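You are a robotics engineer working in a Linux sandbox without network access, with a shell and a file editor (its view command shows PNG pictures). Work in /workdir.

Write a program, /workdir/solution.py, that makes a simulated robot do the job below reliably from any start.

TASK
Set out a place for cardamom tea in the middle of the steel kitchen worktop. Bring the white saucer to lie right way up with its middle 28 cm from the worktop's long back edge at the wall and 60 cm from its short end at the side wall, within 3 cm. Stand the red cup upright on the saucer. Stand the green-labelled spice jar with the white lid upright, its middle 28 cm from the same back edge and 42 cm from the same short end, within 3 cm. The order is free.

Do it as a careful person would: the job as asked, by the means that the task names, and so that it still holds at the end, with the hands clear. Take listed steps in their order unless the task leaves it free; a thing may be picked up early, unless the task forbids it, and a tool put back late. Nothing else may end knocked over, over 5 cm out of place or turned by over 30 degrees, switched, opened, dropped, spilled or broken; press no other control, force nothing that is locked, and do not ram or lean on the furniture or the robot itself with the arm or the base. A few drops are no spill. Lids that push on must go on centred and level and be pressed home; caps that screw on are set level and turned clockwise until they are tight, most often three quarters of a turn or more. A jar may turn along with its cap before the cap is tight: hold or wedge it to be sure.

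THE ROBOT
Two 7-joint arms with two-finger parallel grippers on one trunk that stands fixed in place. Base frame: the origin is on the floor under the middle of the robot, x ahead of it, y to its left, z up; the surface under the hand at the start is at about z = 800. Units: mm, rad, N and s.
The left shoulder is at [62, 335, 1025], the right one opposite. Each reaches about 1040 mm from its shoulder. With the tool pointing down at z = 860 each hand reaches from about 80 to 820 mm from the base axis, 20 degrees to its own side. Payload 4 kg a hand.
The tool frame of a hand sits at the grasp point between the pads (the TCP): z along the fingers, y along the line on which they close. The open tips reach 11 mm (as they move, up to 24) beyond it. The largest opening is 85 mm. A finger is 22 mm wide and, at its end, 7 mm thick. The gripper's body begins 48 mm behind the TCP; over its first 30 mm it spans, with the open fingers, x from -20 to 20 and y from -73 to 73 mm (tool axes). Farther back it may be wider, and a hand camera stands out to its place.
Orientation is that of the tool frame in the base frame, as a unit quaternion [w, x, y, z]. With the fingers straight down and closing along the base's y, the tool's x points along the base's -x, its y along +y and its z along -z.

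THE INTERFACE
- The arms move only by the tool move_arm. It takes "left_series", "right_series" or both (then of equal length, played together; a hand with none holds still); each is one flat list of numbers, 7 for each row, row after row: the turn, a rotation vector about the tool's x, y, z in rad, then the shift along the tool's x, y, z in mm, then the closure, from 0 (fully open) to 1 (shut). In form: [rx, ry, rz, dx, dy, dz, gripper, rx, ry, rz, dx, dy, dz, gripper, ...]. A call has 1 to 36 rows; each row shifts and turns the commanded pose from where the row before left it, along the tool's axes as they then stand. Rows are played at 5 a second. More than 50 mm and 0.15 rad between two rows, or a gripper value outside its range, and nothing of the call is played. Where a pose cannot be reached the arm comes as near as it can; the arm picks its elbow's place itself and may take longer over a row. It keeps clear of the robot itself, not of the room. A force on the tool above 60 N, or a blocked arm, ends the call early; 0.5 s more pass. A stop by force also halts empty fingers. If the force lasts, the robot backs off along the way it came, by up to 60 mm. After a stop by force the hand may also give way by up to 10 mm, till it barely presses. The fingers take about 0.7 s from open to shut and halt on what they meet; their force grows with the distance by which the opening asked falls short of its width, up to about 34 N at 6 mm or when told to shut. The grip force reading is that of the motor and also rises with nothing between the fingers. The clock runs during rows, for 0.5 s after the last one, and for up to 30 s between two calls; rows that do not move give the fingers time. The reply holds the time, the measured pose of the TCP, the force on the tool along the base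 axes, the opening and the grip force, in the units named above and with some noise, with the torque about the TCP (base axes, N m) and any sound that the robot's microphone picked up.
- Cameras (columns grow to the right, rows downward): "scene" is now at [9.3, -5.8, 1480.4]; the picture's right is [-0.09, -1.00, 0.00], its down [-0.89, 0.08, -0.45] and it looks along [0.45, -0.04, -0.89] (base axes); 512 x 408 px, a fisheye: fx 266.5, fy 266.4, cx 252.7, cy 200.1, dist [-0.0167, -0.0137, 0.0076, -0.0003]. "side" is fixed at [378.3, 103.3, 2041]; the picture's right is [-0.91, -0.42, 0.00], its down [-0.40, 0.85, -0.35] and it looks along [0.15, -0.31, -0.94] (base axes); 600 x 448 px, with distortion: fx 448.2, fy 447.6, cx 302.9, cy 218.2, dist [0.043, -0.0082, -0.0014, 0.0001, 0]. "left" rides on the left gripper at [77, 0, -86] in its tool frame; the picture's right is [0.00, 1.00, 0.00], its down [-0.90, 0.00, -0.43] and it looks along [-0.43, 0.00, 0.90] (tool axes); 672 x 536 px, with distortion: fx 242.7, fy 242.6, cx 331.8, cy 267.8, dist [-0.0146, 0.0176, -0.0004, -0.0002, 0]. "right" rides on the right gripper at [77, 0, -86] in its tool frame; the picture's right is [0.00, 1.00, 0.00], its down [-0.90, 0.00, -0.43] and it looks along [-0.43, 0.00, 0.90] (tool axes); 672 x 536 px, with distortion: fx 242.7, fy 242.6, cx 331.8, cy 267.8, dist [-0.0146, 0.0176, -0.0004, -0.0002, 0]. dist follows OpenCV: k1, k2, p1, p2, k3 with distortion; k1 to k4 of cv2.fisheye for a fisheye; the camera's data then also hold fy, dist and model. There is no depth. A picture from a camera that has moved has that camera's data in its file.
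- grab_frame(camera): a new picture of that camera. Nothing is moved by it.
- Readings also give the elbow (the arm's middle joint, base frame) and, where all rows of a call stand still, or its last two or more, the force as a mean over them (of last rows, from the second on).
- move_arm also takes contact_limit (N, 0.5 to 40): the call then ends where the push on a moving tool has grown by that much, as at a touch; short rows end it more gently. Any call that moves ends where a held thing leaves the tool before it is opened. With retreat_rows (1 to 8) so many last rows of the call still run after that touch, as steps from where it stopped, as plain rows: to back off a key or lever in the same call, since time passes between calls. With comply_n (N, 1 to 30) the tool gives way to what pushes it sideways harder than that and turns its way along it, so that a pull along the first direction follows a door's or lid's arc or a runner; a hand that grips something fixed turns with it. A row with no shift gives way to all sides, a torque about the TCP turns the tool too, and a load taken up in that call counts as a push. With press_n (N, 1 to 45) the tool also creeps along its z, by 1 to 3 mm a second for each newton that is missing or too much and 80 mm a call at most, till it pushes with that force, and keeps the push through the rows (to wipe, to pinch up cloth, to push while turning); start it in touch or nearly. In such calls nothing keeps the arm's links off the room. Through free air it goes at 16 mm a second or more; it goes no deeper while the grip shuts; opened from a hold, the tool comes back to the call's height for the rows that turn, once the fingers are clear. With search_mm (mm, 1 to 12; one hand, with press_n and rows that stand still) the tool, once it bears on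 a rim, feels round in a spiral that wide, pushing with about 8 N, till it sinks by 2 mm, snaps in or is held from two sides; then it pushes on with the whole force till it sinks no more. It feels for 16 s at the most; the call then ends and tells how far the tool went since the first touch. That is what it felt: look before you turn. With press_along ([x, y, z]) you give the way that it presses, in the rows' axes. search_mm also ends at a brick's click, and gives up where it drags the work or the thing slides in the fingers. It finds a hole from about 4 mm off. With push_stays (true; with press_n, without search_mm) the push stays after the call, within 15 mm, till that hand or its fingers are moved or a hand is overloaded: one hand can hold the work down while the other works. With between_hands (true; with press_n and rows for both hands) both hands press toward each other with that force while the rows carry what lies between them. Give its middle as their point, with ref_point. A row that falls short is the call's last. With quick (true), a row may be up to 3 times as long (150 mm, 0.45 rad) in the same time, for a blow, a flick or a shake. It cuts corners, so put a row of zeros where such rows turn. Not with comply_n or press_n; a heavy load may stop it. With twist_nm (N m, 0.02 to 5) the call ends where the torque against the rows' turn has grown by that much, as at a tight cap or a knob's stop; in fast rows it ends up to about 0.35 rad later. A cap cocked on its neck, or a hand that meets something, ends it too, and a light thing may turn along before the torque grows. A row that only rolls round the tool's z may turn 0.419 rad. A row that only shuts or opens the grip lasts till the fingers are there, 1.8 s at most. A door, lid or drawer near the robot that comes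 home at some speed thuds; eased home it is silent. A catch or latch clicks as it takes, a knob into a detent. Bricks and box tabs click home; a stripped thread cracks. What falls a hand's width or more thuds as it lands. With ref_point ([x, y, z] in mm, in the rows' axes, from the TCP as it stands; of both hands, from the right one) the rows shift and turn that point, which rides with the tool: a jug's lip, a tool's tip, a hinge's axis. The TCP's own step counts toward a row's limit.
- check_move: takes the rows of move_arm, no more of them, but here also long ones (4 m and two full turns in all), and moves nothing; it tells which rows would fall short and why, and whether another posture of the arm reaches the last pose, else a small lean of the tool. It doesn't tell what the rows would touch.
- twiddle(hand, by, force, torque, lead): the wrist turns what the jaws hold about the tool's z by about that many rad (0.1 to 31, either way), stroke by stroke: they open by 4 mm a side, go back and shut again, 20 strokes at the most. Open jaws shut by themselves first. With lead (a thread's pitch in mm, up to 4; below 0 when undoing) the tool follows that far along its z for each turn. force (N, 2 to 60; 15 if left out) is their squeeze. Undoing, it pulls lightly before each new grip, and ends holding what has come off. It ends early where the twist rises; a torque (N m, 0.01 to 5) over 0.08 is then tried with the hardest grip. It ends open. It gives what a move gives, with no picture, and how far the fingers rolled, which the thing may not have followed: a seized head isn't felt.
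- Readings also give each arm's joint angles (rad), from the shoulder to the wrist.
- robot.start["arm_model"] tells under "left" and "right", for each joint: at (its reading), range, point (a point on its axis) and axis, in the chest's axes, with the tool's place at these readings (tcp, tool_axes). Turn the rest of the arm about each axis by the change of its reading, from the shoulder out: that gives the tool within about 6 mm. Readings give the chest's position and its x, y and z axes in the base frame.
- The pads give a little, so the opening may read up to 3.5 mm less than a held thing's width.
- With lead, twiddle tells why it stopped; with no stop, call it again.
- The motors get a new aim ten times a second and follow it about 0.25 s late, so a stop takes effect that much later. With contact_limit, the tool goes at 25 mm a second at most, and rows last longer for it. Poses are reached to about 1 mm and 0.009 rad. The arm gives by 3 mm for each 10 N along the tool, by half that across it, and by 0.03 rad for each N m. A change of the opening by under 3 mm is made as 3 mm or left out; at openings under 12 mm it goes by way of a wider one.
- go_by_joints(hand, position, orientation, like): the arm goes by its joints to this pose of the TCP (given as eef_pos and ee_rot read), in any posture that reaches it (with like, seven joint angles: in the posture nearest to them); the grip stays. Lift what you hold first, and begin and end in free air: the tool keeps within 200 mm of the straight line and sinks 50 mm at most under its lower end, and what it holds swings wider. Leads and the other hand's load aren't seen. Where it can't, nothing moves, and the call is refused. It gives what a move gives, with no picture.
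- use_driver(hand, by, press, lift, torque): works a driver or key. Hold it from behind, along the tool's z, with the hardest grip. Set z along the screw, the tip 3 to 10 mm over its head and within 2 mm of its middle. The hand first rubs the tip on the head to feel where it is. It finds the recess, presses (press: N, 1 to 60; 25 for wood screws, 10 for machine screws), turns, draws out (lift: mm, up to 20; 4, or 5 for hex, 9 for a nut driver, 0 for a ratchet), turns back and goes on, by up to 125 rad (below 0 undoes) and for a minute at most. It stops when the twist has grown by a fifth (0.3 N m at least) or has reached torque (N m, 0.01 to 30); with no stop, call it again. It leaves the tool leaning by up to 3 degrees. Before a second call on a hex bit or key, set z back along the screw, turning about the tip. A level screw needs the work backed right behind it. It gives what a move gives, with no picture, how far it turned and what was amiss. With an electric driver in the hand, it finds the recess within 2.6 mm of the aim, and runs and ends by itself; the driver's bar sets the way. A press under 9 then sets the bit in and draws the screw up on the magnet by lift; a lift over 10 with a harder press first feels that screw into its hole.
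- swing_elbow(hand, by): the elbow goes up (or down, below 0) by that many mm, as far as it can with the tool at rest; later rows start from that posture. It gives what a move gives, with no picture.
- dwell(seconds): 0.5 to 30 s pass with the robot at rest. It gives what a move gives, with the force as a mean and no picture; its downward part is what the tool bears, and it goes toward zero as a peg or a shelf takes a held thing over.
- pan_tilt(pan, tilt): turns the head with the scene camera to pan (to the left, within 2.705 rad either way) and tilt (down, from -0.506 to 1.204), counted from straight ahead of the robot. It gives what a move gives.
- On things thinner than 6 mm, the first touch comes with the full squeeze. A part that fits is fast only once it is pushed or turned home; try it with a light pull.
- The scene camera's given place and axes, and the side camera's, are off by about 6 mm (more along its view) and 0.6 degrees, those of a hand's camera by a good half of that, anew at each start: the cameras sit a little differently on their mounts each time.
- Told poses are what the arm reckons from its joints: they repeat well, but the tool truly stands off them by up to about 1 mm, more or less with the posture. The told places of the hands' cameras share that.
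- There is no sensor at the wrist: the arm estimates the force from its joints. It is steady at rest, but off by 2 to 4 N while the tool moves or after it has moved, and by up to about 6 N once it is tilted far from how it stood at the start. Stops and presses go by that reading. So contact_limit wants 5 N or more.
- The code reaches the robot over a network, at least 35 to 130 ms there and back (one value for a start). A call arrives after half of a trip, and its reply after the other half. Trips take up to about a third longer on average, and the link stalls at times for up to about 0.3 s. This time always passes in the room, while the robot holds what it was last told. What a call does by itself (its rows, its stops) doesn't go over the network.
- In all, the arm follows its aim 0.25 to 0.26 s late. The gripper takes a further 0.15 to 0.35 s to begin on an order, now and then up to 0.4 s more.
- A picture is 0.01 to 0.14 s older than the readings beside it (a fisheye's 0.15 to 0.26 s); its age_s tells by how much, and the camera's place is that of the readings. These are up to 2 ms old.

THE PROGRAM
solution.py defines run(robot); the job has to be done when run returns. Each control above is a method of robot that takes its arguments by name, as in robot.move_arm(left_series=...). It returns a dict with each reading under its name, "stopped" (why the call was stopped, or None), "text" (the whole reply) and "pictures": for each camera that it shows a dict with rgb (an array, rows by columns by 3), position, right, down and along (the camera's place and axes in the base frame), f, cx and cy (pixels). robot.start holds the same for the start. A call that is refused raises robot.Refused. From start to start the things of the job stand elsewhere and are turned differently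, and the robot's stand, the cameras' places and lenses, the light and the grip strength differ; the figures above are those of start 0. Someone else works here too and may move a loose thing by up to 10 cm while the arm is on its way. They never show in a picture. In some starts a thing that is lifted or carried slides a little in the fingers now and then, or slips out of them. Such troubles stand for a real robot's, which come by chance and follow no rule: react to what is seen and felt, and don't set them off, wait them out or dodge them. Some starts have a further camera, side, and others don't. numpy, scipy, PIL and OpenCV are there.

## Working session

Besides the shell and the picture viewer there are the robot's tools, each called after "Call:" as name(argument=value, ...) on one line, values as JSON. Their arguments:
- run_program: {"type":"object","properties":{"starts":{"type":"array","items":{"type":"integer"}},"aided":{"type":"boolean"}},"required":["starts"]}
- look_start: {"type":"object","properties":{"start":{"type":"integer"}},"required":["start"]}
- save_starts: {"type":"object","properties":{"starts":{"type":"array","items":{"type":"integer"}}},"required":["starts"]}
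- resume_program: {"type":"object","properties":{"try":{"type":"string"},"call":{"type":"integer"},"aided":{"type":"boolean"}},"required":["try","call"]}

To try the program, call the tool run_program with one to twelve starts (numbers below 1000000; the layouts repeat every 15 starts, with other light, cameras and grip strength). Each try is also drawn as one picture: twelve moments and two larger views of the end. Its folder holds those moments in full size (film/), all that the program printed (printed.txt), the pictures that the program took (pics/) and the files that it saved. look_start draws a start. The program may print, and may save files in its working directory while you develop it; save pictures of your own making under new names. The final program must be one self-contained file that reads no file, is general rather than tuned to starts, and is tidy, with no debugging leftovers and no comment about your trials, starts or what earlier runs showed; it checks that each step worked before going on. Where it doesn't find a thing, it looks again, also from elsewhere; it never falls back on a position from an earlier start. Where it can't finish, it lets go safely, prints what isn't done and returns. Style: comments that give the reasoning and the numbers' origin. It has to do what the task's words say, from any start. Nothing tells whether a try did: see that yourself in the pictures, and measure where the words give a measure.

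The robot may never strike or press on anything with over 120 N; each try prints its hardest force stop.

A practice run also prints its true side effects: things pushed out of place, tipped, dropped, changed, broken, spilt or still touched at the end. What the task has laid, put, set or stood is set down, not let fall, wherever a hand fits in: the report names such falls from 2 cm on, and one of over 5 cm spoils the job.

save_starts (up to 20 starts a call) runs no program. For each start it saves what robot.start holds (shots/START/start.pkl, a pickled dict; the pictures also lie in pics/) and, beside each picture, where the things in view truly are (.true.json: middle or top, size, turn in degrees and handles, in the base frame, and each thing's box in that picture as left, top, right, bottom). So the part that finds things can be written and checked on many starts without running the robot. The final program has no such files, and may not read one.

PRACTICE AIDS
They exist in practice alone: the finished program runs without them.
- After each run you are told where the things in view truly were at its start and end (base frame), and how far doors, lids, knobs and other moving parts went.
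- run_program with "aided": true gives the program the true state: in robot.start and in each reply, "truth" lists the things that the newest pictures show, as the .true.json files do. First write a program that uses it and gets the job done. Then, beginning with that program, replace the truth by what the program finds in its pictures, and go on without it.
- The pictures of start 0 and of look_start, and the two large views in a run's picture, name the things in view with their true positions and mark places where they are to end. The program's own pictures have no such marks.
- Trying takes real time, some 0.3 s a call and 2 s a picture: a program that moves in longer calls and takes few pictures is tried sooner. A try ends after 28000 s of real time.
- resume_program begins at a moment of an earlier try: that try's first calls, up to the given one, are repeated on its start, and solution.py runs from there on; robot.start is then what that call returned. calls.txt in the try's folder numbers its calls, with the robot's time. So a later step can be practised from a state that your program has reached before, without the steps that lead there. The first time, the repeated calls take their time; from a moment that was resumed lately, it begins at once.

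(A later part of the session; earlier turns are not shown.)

Call:
run_program(starts=[30,34,36,37,42,44], aided=true)

```text
start 30: the program ran to its end; ended at 182 s after 97 calls; force stops 0; side effects: none; picture: runs/007_start30/film.png
truly, at the start (base frame, mm): saucer middle [778.0, 19.0, 808.0], turned -43.0 degrees; kitchen counter top [730.0, -300.0, 800.0], turned -90.0 degrees; cup middle [511.0, -551.0, 845.0], turned -91.0 degrees; cardamom jar middle [722.0, -802.0, 845.0], turned -64.0 degrees
truly, at the end (base frame, mm): saucer middle [715.0, -253.0, 808.0], turned -57.0 degrees; kitchen counter top [730.0, -300.0, 800.0], turned -90.0 degrees; cup middle [716.0, -252.0, 849.0], turned -31.0 degrees; cardamom jar middle [717.0, -432.0, 845.0], turned -64.0 degrees; cup middle [705.0, 355.0, 1423.0], turned -90.0 degrees; dish cloth middle [657.0, 174.0, 1373.0], its own corners [[640.0, 280.0, 1374.0], [645.0, 73.0, 1397.0], [661.0, 62.0, 1276.0], [664.0, 281.0, 1276.0]], 18% lying open; cup middle [710.0, 440.0, 1429.0], turned -90.0 degrees; cup middle [705.0, 530.0, 1426.0], turned -90.0 degrees
truly, parts that move: right pantry door turns from 0 (shut) to 105 (open) degrees: 0 at the start, 0 to 0 on the way, 0 at the end
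END saucer 6 jar 4 cup 1 tilt [0, 0, 0] F 6

start 34: the program ran to its end; ended at 229 s after 128 calls; force stops 0; side effects: none; picture: runs/007_start34/film.png
truly, at the start (base frame, mm): saucer middle [608.0, -179.0, 808.0], turned 170.0 degrees; kitchen counter top [730.0, -300.0, 800.0], turned -90.0 degrees; cup middle [733.0, -574.0, 845.0], turned -115.0 degrees; cardamom jar middle [534.0, -779.0, 845.0], turned 124.0 degrees; dish cloth middle [657.0, 174.0, 1373.0], its own corners [[640.0, 280.0, 1374.0], [645.0, 73.0, 1397.0], [661.0, 62.0, 1276.0], [664.0, 281.0, 1276.0]], 18% lying open
truly, at the end (base frame, mm): saucer middle [719.0, -246.0, 808.0], turned 169.0 degrees; kitchen counter top [730.0, -300.0, 800.0], turned -90.0 degrees; cup middle [719.0, -247.0, 849.0], turned -85.0 degrees; cardamom jar middle [719.0, -426.0, 845.0], turned 119.0 degrees; left tall wall cupboard door middle [740.0, -253.0, 1714.0], turned to 0.0 degrees (shut 0.0, open 105.0); hand soap bottle middle [920.0, -465.0, 885.0], turned -90.0 degrees
truly, parts that move: left tall wall cupboard door turns from 0 (shut) to 105 (open) degrees: 0 at the start, 0 to 0 on the way, 0 at the end; right pantry door turns from 0 (shut) to 105 (open) degrees: 0 at the start, 0 to 0 on the way, 0 at the end; left pantry door turns from 0 (shut) to 105 (open) degrees: 0 at the start, 0 to 0 on the way, 0 at the end
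Planning again: the jar is not to be seen
Planning again: the jar slipped
Planning again: the jar slipped
END saucer 4 jar 4 cup 1 tilt [0, 0, 0] F 7

start 36: the program ran to its end; ended at 240 s after 114 calls; force stops 0; side effects: none; picture: runs/007_start36/film.png
truly, at the start (base frame, mm): saucer middle [590.0, 457.0, 808.0], turned -44.0 degrees; kitchen counter top [870.0, 163.0, 800.0], turned -45.0 degrees; cup middle [752.0, 81.0, 845.0], turned 136.0 degrees; cardamom jar middle [940.0, -180.0, 845.0], turned -19.0 degrees; dish cloth middle [483.0, 446.0, 1373.0], its own corners [[396.0, 509.0, 1374.0], [546.0, 366.0, 1397.0], [565.0, 370.0, 1276.0], [412.0, 526.0, 1276.0]], 18% lying open
truly, at the end (base frame, mm): saucer middle [827.0, 193.0, 808.0], turned -139.0 degrees; kitchen counter top [870.0, 163.0, 800.0], turned -45.0 degrees; cup middle [828.0, 194.0, 849.0], turned 151.0 degrees; cardamom jar middle [956.0, 64.0, 845.0], turned -16.0 degrees; dish cloth middle [483.0, 446.0, 1373.0], its own corners [[396.0, 509.0, 1374.0], [546.0, 366.0, 1397.0], [565.0, 370.0, 1276.0], [412.0, 526.0, 1276.0]], 18% lying open
truly, parts that move: right pantry door turns from 0 (shut) to 105 (open) degrees: 0 at the start, 0 to 0 on the way, 0 at the end; kitchen tap lever turns from 0 (shut) to 55 (open) degrees: -0 at the start, -0 to -0 on the way, -0 at the end
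Planning again: the jar slipped
Planning again: no free way for the left arm
Planning again: the saucer did not follow the fingertips
END saucer 2 jar 1 cup 1 tilt [0, 0, 0] F 5

start 37: the program ran to its end; ended at 141 s after 73 calls; force stops 0; side effects: none; picture: runs/007_start37/film.png
truly, at the start (base frame, mm): saucer middle [724.0, -72.0, 808.0], turned 91.0 degrees; kitchen counter top [730.0, -300.0, 800.0], turned -90.0 degrees; cup middle [670.0, -356.0, 845.0], turned 0.0 degrees; cardamom jar middle [678.0, -805.0, 845.0], turned -1.0 degrees; tea glass middle [620.0, 850.0, 843.0], turned -90.0 degrees; kitchen tap lever middle [897.0, 531.0, 844.0], turned to -0.0 degrees (shut 0.0, open 55.0); cup middle [705.0, 530.0, 1426.0], turned -90.0 degrees; cup middle [710.0, 440.0, 1429.0], turned -90.0 degrees
truly, at the end (base frame, mm): saucer middle [719.0, -252.0, 808.0], turned 91.0 degrees; kitchen counter top [730.0, -300.0, 800.0], turned -90.0 degrees; cup middle [720.0, -251.0, 849.0], turned 16.0 degrees; cardamom jar middle [721.0, -432.0, 845.0], turned 14.0 degrees; hand soap bottle middle [920.0, -461.0, 885.0], turned -90.0 degrees; tea glass middle [620.0, 850.0, 843.0], turned -90.0 degrees; kitchen tap lever middle [897.0, 531.0, 844.0], turned to -0.0 degrees (shut 0.0, open 55.0); cup middle [705.0, 530.0, 1426.0], turned -90.0 degrees; cup middle [710.0, 440.0, 1429.0], turned -90.0 degrees
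truly, parts that move: kitchen tap lever turns from 0 (shut) to 55 (open) degrees: -0 at the start, -0 to -0 on the way, -0 at the end
END saucer 2 jar 2 cup 1 tilt [0, 0, 0] F 5

start 42: the program ran to its end; ended at 192 s after 99 calls; force stops 0; side effects: none; picture: runs/007_start42/film.png
truly, at the start (base frame, mm): saucer middle [591.0, 311.0, 808.0], turned -135.0 degrees; kitchen counter top [870.0, 163.0, 800.0], turned -45.0 degrees; cup middle [710.0, 144.0, 845.0], turned -167.0 degrees; cardamom jar middle [998.0, 7.0, 845.0], turned -95.0 degrees; dish cloth middle [483.0, 446.0, 1373.0], its own corners [[396.0, 509.0, 1374.0], [546.0, 366.0, 1397.0], [565.0, 370.0, 1276.0], [412.0, 526.0, 1276.0]], 18% lying open; cup middle [389.0, 608.0, 1423.0], turned -45.0 degrees; intercom handset middle [663.0, 677.0, 1120.0], turned -45.0 degrees; cup middle [332.0, 672.0, 1429.0], turned -45.0 degrees
truly, at the end (base frame, mm): saucer middle [827.0, 188.0, 808.0], turned 172.0 degrees; kitchen counter top [870.0, 163.0, 800.0], turned -45.0 degrees; cup middle [829.0, 190.0, 849.0], turned -152.0 degrees; cardamom jar middle [954.0, 62.0, 845.0], turned -96.0 degrees; right tall wall cupboard door middle [1103.0, -56.0, 1714.0], turned to 0.0 degrees (shut 0.0, open 105.0); hand soap bottle middle [927.0, 374.0, 885.0], turned -45.0 degrees; left tall wall cupboard door middle [843.0, 203.0, 1714.0], turned to 0.0 degrees (shut 0.0, open 105.0); saucer middle [1266.0, -49.0, 1464.0], turned -45.0 degrees
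truly, parts that move: right tall wall cupboard door turns from 0 (shut) to 105 (open) degrees: 0 at the start, 0 to 0 on the way, 0 at the end; left tall wall cupboard door turns from 0 (shut) to 105 (open) degrees: 0 at the start, 0 to 0 on the way, 0 at the end; left pantry door turns from 0 (shut) to 105 (open) degrees: 0 at the start, 0 to 0 on the way, 0 at the end
END saucer 3 jar 2 cup 3 tilt [0, 0, 0] F 6

start 44: the program ran to its end; ended at 198 s after 82 calls; force stops 0; side effects: none; picture: runs/007_start44/film.png
truly, at the start (base frame, mm): saucer middle [473.0, 416.0, 808.0], turned 152.0 degrees; kitchen counter top [870.0, 163.0, 800.0], turned -45.0 degrees; cup middle [635.0, 239.0, 845.0], turned 153.0 degrees; cardamom jar middle [950.0, -200.0, 845.0], turned -17.0 degrees; dish cloth middle [483.0, 446.0, 1373.0], its own corners [[396.0, 509.0, 1374.0], [546.0, 366.0, 1397.0], [564.0, 370.0, 1276.0], [412.0, 527.0, 1276.0]], 18% lying open; intercom handset middle [663.0, 677.0, 1120.0], turned -45.0 degrees
truly, at the end (base frame, mm): saucer middle [821.0, 196.0, 808.0], turned 83.0 degrees; kitchen counter top [870.0, 163.0, 800.0], turned -45.0 degrees; cup middle [823.0, 197.0, 849.0], turned 138.0 degrees; cardamom jar middle [952.0, 68.0, 845.0], turned 3.0 degrees; left tall wall cupboard door middle [843.0, 203.0, 1714.0], turned to 0.0 degrees (shut 0.0, open 105.0); hand soap bottle middle [909.0, 392.0, 885.0], turned -45.0 degrees; tea glass middle [891.0, 283.0, 1499.0], turned -45.0 degrees; tea glass middle [834.0, 339.0, 1499.0], turned -45.0 degrees
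truly, parts that move: right pantry door turns from 0 (shut) to 105 (open) degrees: 0 at the start, 0 to 0 on the way, 0 at the end; left tall wall cupboard door turns from 0 (shut) to 105 (open) degrees: 0 at the start, 0 to 0 on the way, 0 at the end
Planning again: no free way for the left arm
END saucer 8 jar 5 cup 2 tilt [0, 0, 0] F 6
```

```bash
cd /workdir && wc -l src/* && cat src/10_head.py src/20_arm.py
```

```text
  161 src/10_head.py
  187 src/20_arm.py
  208 src/30_view.py
   85 src/40_worktop.py
  223 src/50_things.py
  334 src/60_plan.py
  414 src/70_job.py
 1612 total
"""Set out a place for cardamom tea: the saucer, the red cup on it, the spice jar beside it.

The program finds the corner where the worktop meets its two walls and measures the goals from
it.  It finds the things by fitting their outlines to its pictures.  Each move is tried on a model
of the arm and the kitchen before it is made, and checked by camera afterwards; whatever is not
at its goal is planned afresh from what is seen.

Units are mm, rad and N.  Points are in the robot's base frame unless they are called (u, v):
u is the distance from the side wall, v the distance from the back wall.
"""
import copy
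from collections import namedtuple

import cv2
import numpy as np
from scipy import ndimage
from scipy.spatial.distance import cdist
from scipy.spatial.transform import Rotation

UP = np.array([0.0, 0.0, 1.0])
FLAT = 1 - UP    # as a factor, it keeps a vector's horizontal part

# From the task: the height of the worktop, the goals as (u, v) and their tolerance.
TOP = 800.0
GOALS = {"saucer": (600.0, 280.0), "jar": (420.0, 280.0)}
TOLERANCE = 30.0

# The kitchen's built-in furniture, measured in pictures from the corner of the walls.
LENGTH, DEPTH = 1865.0, 530.0              # the worktop
SINK = (1085.0, 125.0, 1515.0, 465.0)      # its basin: u0, v0, u1, v1
# What the arms keep off, as boxes (u0, v0, z0, u1, v1, z1) rounded outward.
FAR = 4000.0
COUNTER = np.array([(0, 0, 0, FAR, DEPTH, TOP)])
WORK_AREA = np.array([(0, 0, 0, SINK[0], DEPTH, FAR)])    # over the worktop, up to the basin
TOWEL = (900, 320, 1265, 1140, 380, 1460)
FURNITURE = np.array([
    (-FAR, -FAR, 0, 0, FAR, FAR),         # side wall
    (-FAR, -FAR, 0, FAR, 0, FAR),         # back wall
    (0, 0, 1435, FAR, 335, FAR),          # wall cupboards with their knobs
    (855, 0, 1370, FAR, 365, 1480),       # dish rack
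    TOWEL,                                # hanging from the rack
    (1020, 0, 1000, 1100, 80, 1230),      # intercom
    (1200, 0, TOP, 1600, 280, 1050),      # tap and washing-up things
    (0, 1070, 0, 620, 1750, 915),         # fridge
], float)

# Every thing is round.  Its profile is (height, radius at the foot, radius at the top).
PROFILES = {"saucer": (16.0, 32.0, 56.8), "cup": (90.0, 28.5, 33.3),
            "jar": (90.0, 33.8, 35.2), "bottle": (170.0, 26.0, 26.0)}
JOB = ("jar", "saucer", "cup")    # the soap bottle is only an obstacle
SAUCER_FLOOR = 4.0                # height of the dish's floor, felt with a fingertip

# The gripper, from its description.
OPEN = 85.0
FINGER_HALF_WIDTH = 11.0
CAMERA_PLACE = np.array([77.0, 0.0, -86.0])
CAMERA_AXES = np.array([[0, 1, 0], [-0.9, 0, -0.43], [-0.43, 0, 0.9]])

# A thing's pose: the middle of its foot, its axis, and how far off (mm) that may be.
Pose = namedtuple("Pose", "foot axis error")


class Setback(Exception):
    """A step did not go as planned; the scene has to be looked at and planned for again."""


def norm(v):
    return np.linalg.norm(v, axis=-1)


def unit(v):
    return v / (norm(v)[..., None] + 1e-12)


def dot(a, b):
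    return np.sum(a * b, axis=-1)


def level(heading):
    """The horizontal unit vector with this heading."""
    return np.stack([np.cos(heading), np.sin(heading), np.zeros_like(heading)], -1)


def heading_of(v):
    return np.arctan2(v[..., 1], v[..., 0])


def wrap(angle):
    return (angle + np.pi) % (2 * np.pi) - np.pi


def turn_between(a, b):
    """The rotation vector, in base axes, that takes orientation a to b."""
    return Rotation.from_matrix(b @ np.swapaxes(a, -1, -2)).as_rotvec()


def turned(turn, axes):
    return Rotation.from_rotvec(turn).as_matrix() @ axes


def combinations(*values):
    """Every combination of the values, as one flat array for each argument."""
    return [grid.ravel() for grid in np.meshgrid(*values, indexing="ij")]


def box_gap(points, boxes):
    """The distance from points to the nearest box; below zero inside."""
    out = np.maximum(boxes[:, :3] - points[..., None, :], points[..., None, :] - boxes[:, 3:])
    return (norm(np.maximum(out, 0)) + np.minimum(out.max(-1), 0)).min(-1)


def tip_reach(opening):
    """How far the fingertips lie beyond the TCP.  They swing on 57 mm links, which gives the
    stated 11 mm when open and 24 mm when shut."""
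    return np.sqrt(57.0 ** 2 - (opening / 2 - 6.0) ** 2) - 32.7


def spot_of(name, pose):
    """The point of the worktop under a thing's middle."""
    return (pose.foot + PROFILES[name][0] / 2 * pose.axis) * FLAT + TOP * UP


def foot_on(name, spot, axis):
    """The foot of a thing with this axis that rests on level ground, its middle over a spot."""
    height, foot_radius, top_radius = PROFILES[name]
    slant = norm(axis * FLAT)
    rise = np.maximum(foot_radius * slant, top_radius * slant - height * axis[..., 2])
    return spot - height / 2 * axis * FLAT + rise[..., None] * UP


def clearance(name, pose):
    """How far a thing's lowest point is above the worktop."""
    return (pose.foot - foot_on(name, TOP * UP, pose.axis))[2]


def lying_axis(name, heading):
    """The axis of a thing that lies on its side; its wider top lifts that end a little."""
    height, foot_radius, top_radius = PROFILES[name]
    return unit(level(heading) + (top_radius - foot_radius) / height * UP)


def upright(pose):
    return pose.axis[2] > np.cos(np.radians(5))


class Worktop:
    """The worktop's frame: the corner of the walls, and the heading of u."""

    def __init__(self, corner, heading, error):
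        self.corner = np.array([corner[0], corner[1], 0.0])
        self.heading = heading
        self.error = error
        self.axes = np.array([level(heading), level(heading + np.pi / 2), UP])

    def point(self, u, v, z=TOP):
        return self.corner + np.stack(np.broadcast_arrays(u, v, z), -1) @ self.axes

    def local(self, points):
        return (points - self.corner) @ self.axes.T


# ---------------------------------------------------------------------------------------------
# The arms
# ---------------------------------------------------------------------------------------------

def hand_balls(opening):
    """The hand and wrist as balls (x, y, z, radius) in the tool frame, the fingers first."""
    tip, half = tip_reach(opening), opening / 2
    sides = (-1, 1)
    balls = [(x, s * (half + 4), tip - back, 6)
             for s in sides for x in (-5, 5) for back in (5, 16, 27)]                # pads
    balls += [(0, s * (half + 13), tip - 44, 15) for s in sides]                     # knuckles
    balls += [(0, y, -68, 21) for y in (-53, -26, 0, 26, 53)]                        # linkage
    balls += [(0, s * 42, -92, 23) for s in sides]
    balls += [(0, 0, z, 41) for z in (-100, -130, -160, -195, -230)]                 # body, wrist
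    balls += [(0, 0, -268, 50)]
    balls += [(80, 0, -98, 33)] + [(55, s * 25, -160, 28) for s in sides]            # cameras
    return np.array(balls, float)


FINGER_BALLS = 14    # pads and knuckles
GRIP_BALLS = 22      # and the linkage and the front of the body, which close in on a held thing
TOUCH = 7.0          # a contact limit safely above the force estimate's 2 to 4 N of drift


def subdivide(poses, step):
    """Poses (position, axes) at most a step apart on the straight lines through the given ones.
    A radian counts as 400 mm, which keeps turns as far below a row's limit as shifts."""
    steps = [poses[0]]
    for (position, axes), (next_position, next_axes) in zip(poses, poses[1:]):
        shift, turn = next_position - position, turn_between(axes, next_axes)
        count = int(max(norm(shift), 400 * norm(turn)) / step) + 1
        steps += [(position + share * shift, turned(share * turn, axes))
                  for share in np.arange(1, count + 1) / count]
    return steps


class Arm:
    """One arm: a model that works on many postures at once, its readings and its commands."""

    def __init__(self, robot, side, readings):
        self.robot, self.side, self.readings = robot, side, readings
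        model = robot.start["arm_model"][side]
        chest = np.array(robot.start["chest axes"], float)
        self.zero = np.array(model["at"])
        self.low, self.high = np.array(model["range"]).T
        self.links = (np.array(model["point"] + [model["tcp"]]) @ chest
                      + robot.start["chest position"])
        self.spindles = unit(np.array(model["axis"]) @ chest)
        self.tool = Rotation.from_matrix((np.array(model["tool_axes"]) @ chest).T).as_matrix()
        self.skews = np.array([np.cross(np.eye(3), axis) for axis in self.spindles])
        self.shoulder = self.links[1]
        # Rows count from the commanded pose, which is not told, so it is kept track of here.
        self.aim = (self.position, self.axes)
        self.asked_opening = min(self.opening, OPEN)

    def reading(self, name):
        return np.array(self.readings[f"{self.side}_{name}"], float)

    @property
    def position(self):
        return self.reading("eef_pos")

    @property
    def axes(self):
        return Rotation.from_quat(np.roll(self.reading("ee_rot"), -1)).as_matrix()

    @property
    def joints(self):
        return self.reading("joint angles")

    @property
    def opening(self):
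        return float(self.reading("grip_width"))

    @property
    def holding(self):
        return self.opening > self.asked_opening + 3

    def forward(self, joints):
        """For n postures: the joints' and the TCP's places, the joints' axes, the tool's axes."""
        change = (np.atleast_2d(joints) - self.zero)[..., None, None]
        n = len(change)
        frame = np.broadcast_to(np.eye(3), (n, 3, 3))
        places, spindles = np.empty((n, 8, 3)), np.empty((n, 7, 3))
        places[:, 0] = self.links[0]
        for j, skew in enumerate(self.skews):
            spindles[:, j] = frame @ self.spindles[j]
            frame = frame @ (np.eye(3) + np.sin(change[:, j]) * skew
                             + (1 - np.cos(change[:, j])) * (skew @ skew))
            places[:, j + 1] = places[:, j] + frame @ (self.links[j + 1] - self.links[j])
        return places, spindles, frame @ self.tool

    def inverse(self, position, axes, joints, rounds):
        """Reach the poses by the least joint motion, as the arm itself does under move_arm.
        Returns the postures and by how much they miss, a radian counting as 300 mm."""
        for remaining in range(rounds, -1, -1):
            places, spindles, tool = self.forward(joints)
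            miss = np.hstack([(position - places[:, 7]) / 300, turn_between(tool, axes)])
            if remaining:
                effect = np.dstack([np.cross(spindles, places[:, 7:] - places[:, :7]) / 300,
                                    spindles])
                damped = np.swapaxes(effect, 1, 2) @ effect + 1e-3 * np.eye(6)
                step = (effect @ np.linalg.solve(damped, miss[..., None]))[..., 0]
                step /= np.maximum(1, np.abs(step).max(1, keepdims=True) / 0.4)
                joints = np.clip(joints + step, self.low, self.high)
        return joints, 300 * norm(miss)

    def posture(self, heading, lean, bend, wrist, swivel=0.0, twist=0.0, roll=0.0):
        """Joint angles for an arm that points along a heading with its elbow up.  The two arms
        are mirrored, so the joints that turn about the links count opposite ways."""
        sign = np.sign(self.spindles[0, 2])
        return np.stack(np.broadcast_arrays(sign * (heading + swivel), lean, sign * swivel, bend,
                                            sign * twist, wrist, sign * roll), -1)

    def slack(self, joints):
        """The least distance of a joint from the end of its range."""
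        return np.minimum(joints - self.low, self.high - joints).min(-1)

    def balls(self, joints, opening):
        """Centres (n, m, 3) and radii (m) of balls that cover the arm, the hand's first."""
        places, spindles, tool = self.forward(joints)
        hand = hand_balls(opening)
        foot, shoulder, elbow, wrist, tcp = (places[:, j, None] for j in (0, 1, 3, 5, 7))
        shares = np.array([0, 0.2, 0.4, 0.6, 0.8])[:, None]
        centres = [tcp + hand[:, :3] @ np.swapaxes(tool, 1, 2),
                   wrist + shares * (elbow - wrist),
                   elbow + np.array([[-40], [40]]) * spindles[:, 3, None],
                   shoulder + shares[::-1] * (elbow - shoulder), (shoulder + foot) / 2, foot]
        # The links are about 90 mm thick and thicker at the joints; the radii add the 10 mm by
        # which the elbow may differ from its forecast.
        radii = np.r_[hand[:, 3], 62, 60, 52, 58, 70, 65, 65, 72, 58, 58, 65, 70, 55, 55]
        return np.concatenate(centres, 1), radii

    def follow(self, poses, speed=100.0, **options):
        """Take the tool through poses (position, axes) in straight lines, at a speed in mm/s.
        Returns why the arm stopped short, or None."""
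        steps = subdivide([self.aim, *poses], speed / 5)    # five rows a second
        rows = [[*(turn_between(axes, next_axes) @ axes), *((next_position - position) @ axes),
                 1 - self.asked_opening / OPEN]
                for (position, axes), (next_position, next_axes) in zip(steps, steps[1:])]
        for batch in np.array_split(np.array(rows), (len(rows) + 35) // 36):
            reply = self.robot.move_arm(**{f"{self.side}_series": batch.ravel().tolist()},
                                        **options)
            self.readings.update(reply)
            if reply["stopped"]:
                self.aim = (self.position, self.axes)
                return reply["stopped"]
        self.aim = steps[-1]
        # At full stretch the arm may sag under a load until that touches the worktop.
        miss = self.aim[0] - self.position
        return "the arm fell short" if norm(miss * FLAT) > 12 or abs(miss[2]) > 30 else None

    def feel(self, position, axes, speed):
        """Move gently toward a pose; True if something was touched on the way.  The force
        estimate jumps as the arm starts, so a touch at the very start has to come twice."""
        start = self.position
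        for _ in range(2):
            if not self.follow([(position, axes)], speed, contact_limit=TOUCH):
                return False
            self.aim = (self.position, axes)    # a touch leaves the commanded axes as they were
            if norm(self.position - start) > 4:
                break
        return True

    def shift(self, by, speed):
        return self.follow([(self.aim[0] + by, self.aim[1])], speed)

    def grip(self, opening):
        """Drive the fingers to an opening; a row that does nothing else waits for them."""
        self.asked_opening = opening
        self.follow([self.aim])

    def swing(self, joints):
        """Go to a posture by the joints.  Returns why that failed, or None."""
        places, _, tool = self.forward(joints)
        position, axes = places[0, 7], tool[0]
        try:
            reply = self.robot.go_by_joints(
                hand=self.side, position=position.tolist(), like=joints.tolist(),
                orientation=np.roll(Rotation.from_matrix(axes).as_quat(), 1).tolist())
        except self.robot.Refused as refusal:
            return str(refusal)
        self.readings.update(reply)
        self.aim = (self.position, self.axes) if reply["stopped"] else (position, axes)
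        return reply["stopped"]
```

```bash
cd /workdir && cat src/30_view.py src/40_worktop.py
```

```text
# ---------------------------------------------------------------------------------------------
# Pictures
# ---------------------------------------------------------------------------------------------

class View:
    """A picture with its camera's geometry, its colour channels and the robot masked out."""

    def __init__(self, name, picture, arms, mount_shift=np.zeros(3)):
        self.name = name
        self.position = np.array(picture["position"], float)
        self.axes = unit(np.array([picture["right"], picture["down"], picture["along"]], float))
        self.focal = np.array([picture["f"], picture.get("fy", picture["f"])])
        self.centre = np.array([picture["cx"], picture["cy"]])
        self.lens = np.array(picture.get("dist", np.zeros(5)), float)
        self.fisheye = picture.get("model") == "fisheye"
        self.on_hand = name in arms
        # The stated errors of the camera's place (mm) and aim (rad).
        self.place_error, self.aim_error = (2.0, 0.006) if self.on_hand else (8.0, 0.012)
        if self.on_hand:
            self.position = self.position + arms[name].axes @ mount_shift

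        # Ratios and logarithms do not change with the exposure; the added grey levels keep the
        # grain of dark pixels from passing for colour.
        r, g, b = cv2.split(cv2.GaussianBlur(np.asarray(picture["rgb"], np.float32), (0, 0), 0.6))
        total = r + g + b + 30
        light, label = np.log(total), (g - b) / total
        red = (r - 2 * g + np.minimum(g, b)) / total          # orange gives about nothing
        orange = np.minimum(r - g, 1.5 * (g - b)) / total
        self.channels = {
            "light": light,
            "warm": (r - b) / total,
            "red": red,
            "any red": np.minimum(red, 0.2),                  # the cup's pale rim and inside alike
            "green": (g - np.maximum(r, b)) / total,
            "orange": orange,
            "label": label,                                   # green and yellow alike
            "white or label": light + 5 * label,
            "white or orange": light + 5 * orange,
        }
        self.edges = edge_field([light, 4 * (r - g) / total, 4 * label])
        self.free = self.unhidden(total, arms)

    def project(self, points):
        """Pixels (column, row) of points; far outside the picture for those behind the lens."""
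        x, y, z = np.moveaxis((points - self.position) @ self.axes.T, -1, 0)
        k = self.lens
        if self.fisheye:
            off_axis = np.hypot(x, y) + 1e-9
            angle = np.arctan2(off_axis, z)
            scale = angle * np.polyval([*k[3::-1], 1], angle ** 2) / off_axis
            x, y = x * scale, y * scale
        else:
            x, y = x / np.maximum(z, 1), y / np.maximum(z, 1)
            r2 = np.minimum(x * x + y * y, 5)
            scale = 1 + r2 * (k[0] + r2 * (k[1] + r2 * k[4]))
            x, y = (x * scale + 2 * k[2] * x * y + k[3] * (r2 + 2 * x * x),
                    y * scale + 2 * k[3] * x * y + k[2] * (r2 + 2 * y * y))
        return np.where((z > 1)[..., None], np.stack([x, y], -1) * self.focal + self.centre, -1e4)

    def ray(self, pixel):
        """The direction of what is seen at a pixel."""
        matrix = np.array([[self.focal[0], 0, self.centre[0]],
                           [0, self.focal[1], self.centre[1]], [0, 0, 1]])
        undistort = cv2.fisheye.undistortPoints if self.fisheye else cv2.undistortPoints
        return unit(np.append(undistort(np.array([[pixel]]), matrix, self.lens), 1) @ self.axes)

    def locate(self, pixel, z):
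        """The point at height z that is seen at a pixel."""
        ray = self.ray(pixel)
        return self.position + ray * (z - self.position[2]) / min(ray[2], -1e-3)

    def covered_by(self, bodies):
        """The pixels that convex bodies cover, each given by points on its surface."""
        mask = np.zeros(self.channels["light"].shape, np.uint8)
        for pixels in map(self.project, bodies):
            if np.abs(pixels).max() < 5000:
                cv2.fillConvexPoly(mask, cv2.convexHull(np.round(pixels).astype(np.int32)), 1)
        return mask > 0

    def unhidden(self, total, arms):
        """1 where a pixel shows the room, 0 where it shows the robot or the fisheye's black rim."""
        free = np.ones(total.shape, np.float32)
        if self.fisheye:
            free = cv2.erode(free * (cv2.blur(total, (9, 9)) > 50), np.ones((15, 15)))
        for side, arm in arms.items():
            if side == self.name:
                bodies = gripper_parts(arm)
            else:
                (centres,), radii = arm.balls(arm.joints, arm.opening)
                spokes = ring(unit(centres - self.position), 12)
                bodies = centres[:, None] + radii[:, None, None] * spokes
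            free[self.covered_by(bodies)] = 0
        return free

    @staticmethod
    def read(image, pixels):
        """The image's values at an array of pixels; 0 outside it."""
        flat = pixels.reshape(len(pixels), -1, 2).astype(np.float32)
        values = cv2.remap(image, flat, None, cv2.INTER_LINEAR)
        return values.reshape(pixels.shape[:-1] + image.shape[2:])

    def sample(self, channel, points):
        """A channel's values at points, and which of the points can be seen."""
        pixels = self.project(points)
        return self.read(self.channels[channel], pixels), self.read(self.free, pixels) > 0.99

    def edge_at(self, pixels, normals, blur=0.0):
        """How clearly an edge runs across the normals at these pixels, from -1 to 1."""
        edges = self.edges[min(self.edges, key=lambda width: abs(width - blur))]
        doubled = np.stack([normals[..., 0] ** 2 - normals[..., 1] ** 2, 2 * normals.prod(-1)], -1)
        return dot(self.read(edges, pixels), doubled)

    def step_at(self, channel, pixels, probe):
        """By how much a channel falls from one side of the pixels to the probe's side."""
        image = self.channels[channel]
        return self.read(image, pixels - probe) - self.read(image, pixels + probe)

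    def without(self, mask):
        """This view with more pixels hidden."""
        view = copy.copy(self)
        view.free = self.free * (1 - cv2.dilate(mask.astype(np.float32), np.ones((5, 5))))
        return view

    def pixel_size(self, point):
        return norm(point - self.position) / self.focal[0]

    def error_at(self, point):
        """How far the camera's errors may shift a point along the worktop; more at a low angle."""
        distance = norm(point - self.position)
        slant = distance / max(self.position[2] - point[2], 20.0)
        return (self.place_error + self.aim_error * distance) * slant


def edge_field(channels):
    """Sharp edges as vectors at twice their angle, so that light-to-dark equals dark-to-light:
    in the arm's shadow white is as grey as the steel.  Any clear edge has a length near 1.
    Comes in three degrees of blur, each with its width in pixels."""
    double = energy = 0
    for channel in channels:
        # Taking off a wider blur removes soft shadows and glare.
        dy, dx = np.gradient(cv2.GaussianBlur(channel, (0, 0), 0.8)
                             - 0.7 * cv2.GaussianBlur(channel, (0, 0), 3))
        double = double + np.dstack([dx * dx - dy * dy, 2 * dx * dy])
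        energy = energy + dx * dx + dy * dy
    grain = 3 * np.median(energy) + 0.005 ** 2
    field = double / (cv2.dilate(energy, np.ones((5, 5))) + grain)[..., None]
    return {width: cv2.GaussianBlur(field, (0, 0), width) * float(np.hypot(1, width))
            for width in (0.4, 1.5, 3.5)}


def ring(axes, count):
    """For n axes, unit vectors (n, count, 3) spread evenly round each."""
    first = unit(np.cross(axes, [0.6, 0.3, 0.74]))[:, None]    # any vector off the usual axes
    second = np.cross(axes[:, None], first)
    angles = np.linspace(0, 2 * np.pi, count, endpoint=False)[:, None]
    return first * np.cos(angles) + second * np.sin(angles)


def gripper_parts(arm, fingers=True):
    """Corners of blocks that cover what a hand camera sees of its own gripper."""
    tip, half = tip_reach(arm.opening), arm.opening / 2
    # Each block is its half width along the tool's x, and its corners (y, z) on one side.
    palm = (33, [(0, -58), (24, -58), (30, -85), (0, -85)])
    lever = (21, [(half - 2, tip - 40), (half + 16, tip - 40), (24, -80), (4, -80)])
    link = (17, [(half - 1, tip - 34), (half + 27, tip - 42), (72, -72), (half, -72)])
    pad = (14, [(half - 2.5, tip + 2), (half + 10, tip + 2),
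                (half + 12, tip - 40), (half - 2.5, tip - 40)])
    blocks = [[(x, side * y, z) for y, z in corners for x in (-width, width)]
              for width, corners in [palm, lever] + [link, pad] * fingers for side in (-1, 1)]
    return arm.position + np.array(blocks) @ arm.axes.T


class Mount:
    """How far a hand camera sits from its told place, along the tool's axes.  The jaws clear the
    jar by only 7 mm a side, so this is measured: the rays to the open fingertips cross there."""

    # A pad's straight edges, from the middle of its face's end: the lower one, the end, the end's
    # top, and the two upper ones.  Each has the darker side to the same hand.
    EDGES = np.array([[(-11, 0, -25), (-11, 0, -6)], [(-6, 0, 0), (8, 0, 0)],
                      [(10, 1, -1), (10, 6, -1)], [(11, 7, -3), (11, 7, -9)],
                      [(11, 1.5, -4), (11, 1.5, -25)]])
    PIXEL_SHIFTS = np.column_stack(combinations(*[np.arange(-25, 25.1, 0.5)] * 2))    # to 12 mm

    def __init__(self, arm):
        self.arm = arm
        self.evidence = {-1: 0.0, 1: 0.0}    # for each finger, summed over all pictures so far
        self.shift = np.zeros(3)

    def refine(self, view):
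        """Take in one more picture of the open fingers, from the camera's told place."""
        arm = self.arm
        pad = (np.linspace(self.EDGES[:, 0], self.EDGES[:, 1], 8)
               + (0, arm.opening / 2, tip_reach(arm.opening)))
        across, aside = [], []
        for side in self.evidence:
            points = arm.position + (pad * (1, side, 1)) @ arm.axes.T
            pixels = view.project(points)
            outward = unit(pixels[-1] - pixels[0])[:, ::-1] * (side, -side)
            pixels = pixels + self.PIXEL_SHIFTS[:, None, None]
            darker = -np.tanh(view.step_at("light", pixels, 2 * outward) / 0.2)
            self.evidence[side] += (view.edge_at(pixels, outward) + 0.5 * darker).sum((1, 2))
            middle = points.mean((0, 1))
            ray = view.ray(view.project(middle) + self.PIXEL_SHIFTS[self.evidence[side].argmax()])
            across.append(np.eye(3) - np.outer(ray, ray))
            aside.append(across[-1] @ (middle - view.position))
        self.shift = np.linalg.solve(sum(across), sum(aside)) @ arm.axes


# ---------------------------------------------------------------------------------------------
# Finding the worktop
# ---------------------------------------------------------------------------------------------

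# The worktop's edges as (u0, v0, u1, v1, channel, the channel's usual step across the edge as u
# or v grows): tiles and cooker are lighter than the steel, the doors warmer, the basin cooler.
EDGES = [(0, DEPTH, LENGTH, DEPTH, "warm", 0.08), (0, 0, LENGTH, 0, "light", -0.2),
         (0, 0, 0, DEPTH, "light", -0.15), (LENGTH, 0, LENGTH, DEPTH, "light", 0.3),
         (SINK[0], SINK[1], SINK[0], SINK[3], "warm", -0.025),
         (SINK[2], SINK[1], SINK[2], SINK[3], "warm", 0.025),
         (SINK[0], SINK[1], SINK[2], SINK[1], "warm", -0.025)]


def find_worktop(views):
    """Slide and turn the pattern of edges over a plan made of the head's pictures.
    Returns the best frame and the share of the pattern that it matches."""
    cell, half = 10.0, 190    # the plan reaches 1.9 m each way, twice as far as an arm
    x, y = np.meshgrid(*[np.arange(-half, half + 1) * cell] * 2)
    points = np.stack([x, y, np.full_like(x, TOP)], -1)
    plan = np.zeros(x.shape + (3,), np.float32)
    for view in views:
        light, seen = view.sample("light", points)
        plan += np.dstack([light, view.sample("warm", points)[0], seen]) * seen[..., None]
    plan = cv2.blur(plan / np.maximum(plan[..., 2:], 1), (3, 3))
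    in_front = ((x < 0) & (y < -DEPTH)).astype(np.uint8)    # corners that leave the robot room

    def moved(image, du, dv):
        return np.roll(image, (-round(dv / cell), -round(du / cell)), (0, 1))

    def match(heading):
        turn = cv2.getRotationMatrix2D((half, half), np.degrees(heading), 1)
        light, warm, seen = cv2.split(cv2.warpAffine(plan, turn, x.shape))
        score, most = 0, 0
        for u0, v0, u1, v1, channel, usual in EDGES:
            image = light if channel == "light" else warm
            du, dv = (20, 0) if u0 == u1 else (0, 20)
            # An edge that is in sight but does not show counts against the match.
            step = np.clip((moved(image, du, dv) - moved(image, -du, -dv)) / usual, 0, 1) * 1.5 - 0.5
            step *= moved(seen, du, dv) * moved(seen, -du, -dv) > 0.99
            size = (int((u1 - u0) / cell) + 1, int((v1 - v0) / cell) + 1)
            weight = max(size) * (2 if u0 == u1 else 1)    # only the short edges tell u
            score = score + weight * moved(cv2.blur(step, size), (u0 + u1) / 2, (v0 + v1) / 2)
            most += weight
        _, best, _, (column, row) = cv2.minMaxLoc(score, in_front)
        corner = Worktop((0, 0), heading, 0).point((column - half) * cell, (row - half) * cell)
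        return best / most, heading, tuple(corner)

    heading = max(match(h) for h in np.radians(np.arange(0, 360, 3)))[1]
    share, heading, corner = max(match(heading + h) for h in np.radians(np.arange(-2, 2.1, 0.5)))
    return Worktop(corner, heading, views[0].error_at(np.array(corner))), share


def measure_worktop(views, rough):
    """Measure the two wall edges in hand-camera pictures; None unless both show clearly.
    Where steel meets tile there is a dark crease, in light and in shadow alike."""
    offsets = np.arange(-110.0, 111.0)    # well over the error of the rough frame
    flank = 14                            # the crease fades within this many mm

    def crease(points):
        """For each offset, the mean strength of a crease along it."""
        total, length = 0, 0
        for view in views:
            light, seen = view.sample("light", points)
            depth = np.minimum(np.roll(light, flank, 1), np.roll(light, -flank, 1)) - light
            seen = (seen & np.roll(seen, flank, 1) & np.roll(seen, -flank, 1)
                    & (np.abs(offsets) < offsets[-1] - flank))
            total = total + 10 * (np.tanh(depth / 0.15) * seen).sum(0)
            length = length + 10 * seen.sum(0)
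        return total / np.maximum(length, 250)    # a short piece of edge counts for less

    along_back = np.arange(30.0, SINK[0], 10)[:, None]
    along_side = np.arange(30.0, DEPTH, 10)[:, None]
    middle = rough.point(SINK[0] / 2, DEPTH / 2)
    best, found = 0, None
    for heading in rough.heading + np.radians(np.arange(-4, 4.1, 0.2)):
        frame = Worktop(Worktop(middle, heading, 0).point(-SINK[0] / 2, -DEPTH / 2), heading, 0)
        back = crease(frame.point(along_back, offsets))
        side = crease(frame.point(offsets, along_side))
        if min(back.max(), side.max()) > 0.25 and 2 * back.max() + side.max() > best:
            best = 2 * back.max() + side.max()    # the back edge is twice as long
            u, v = offsets[[side.argmax(), back.argmax()]] - 3    # it is darkest 3 mm off the wall
            found = Worktop(frame.point(u, v), heading, 5.0)
    return found
```

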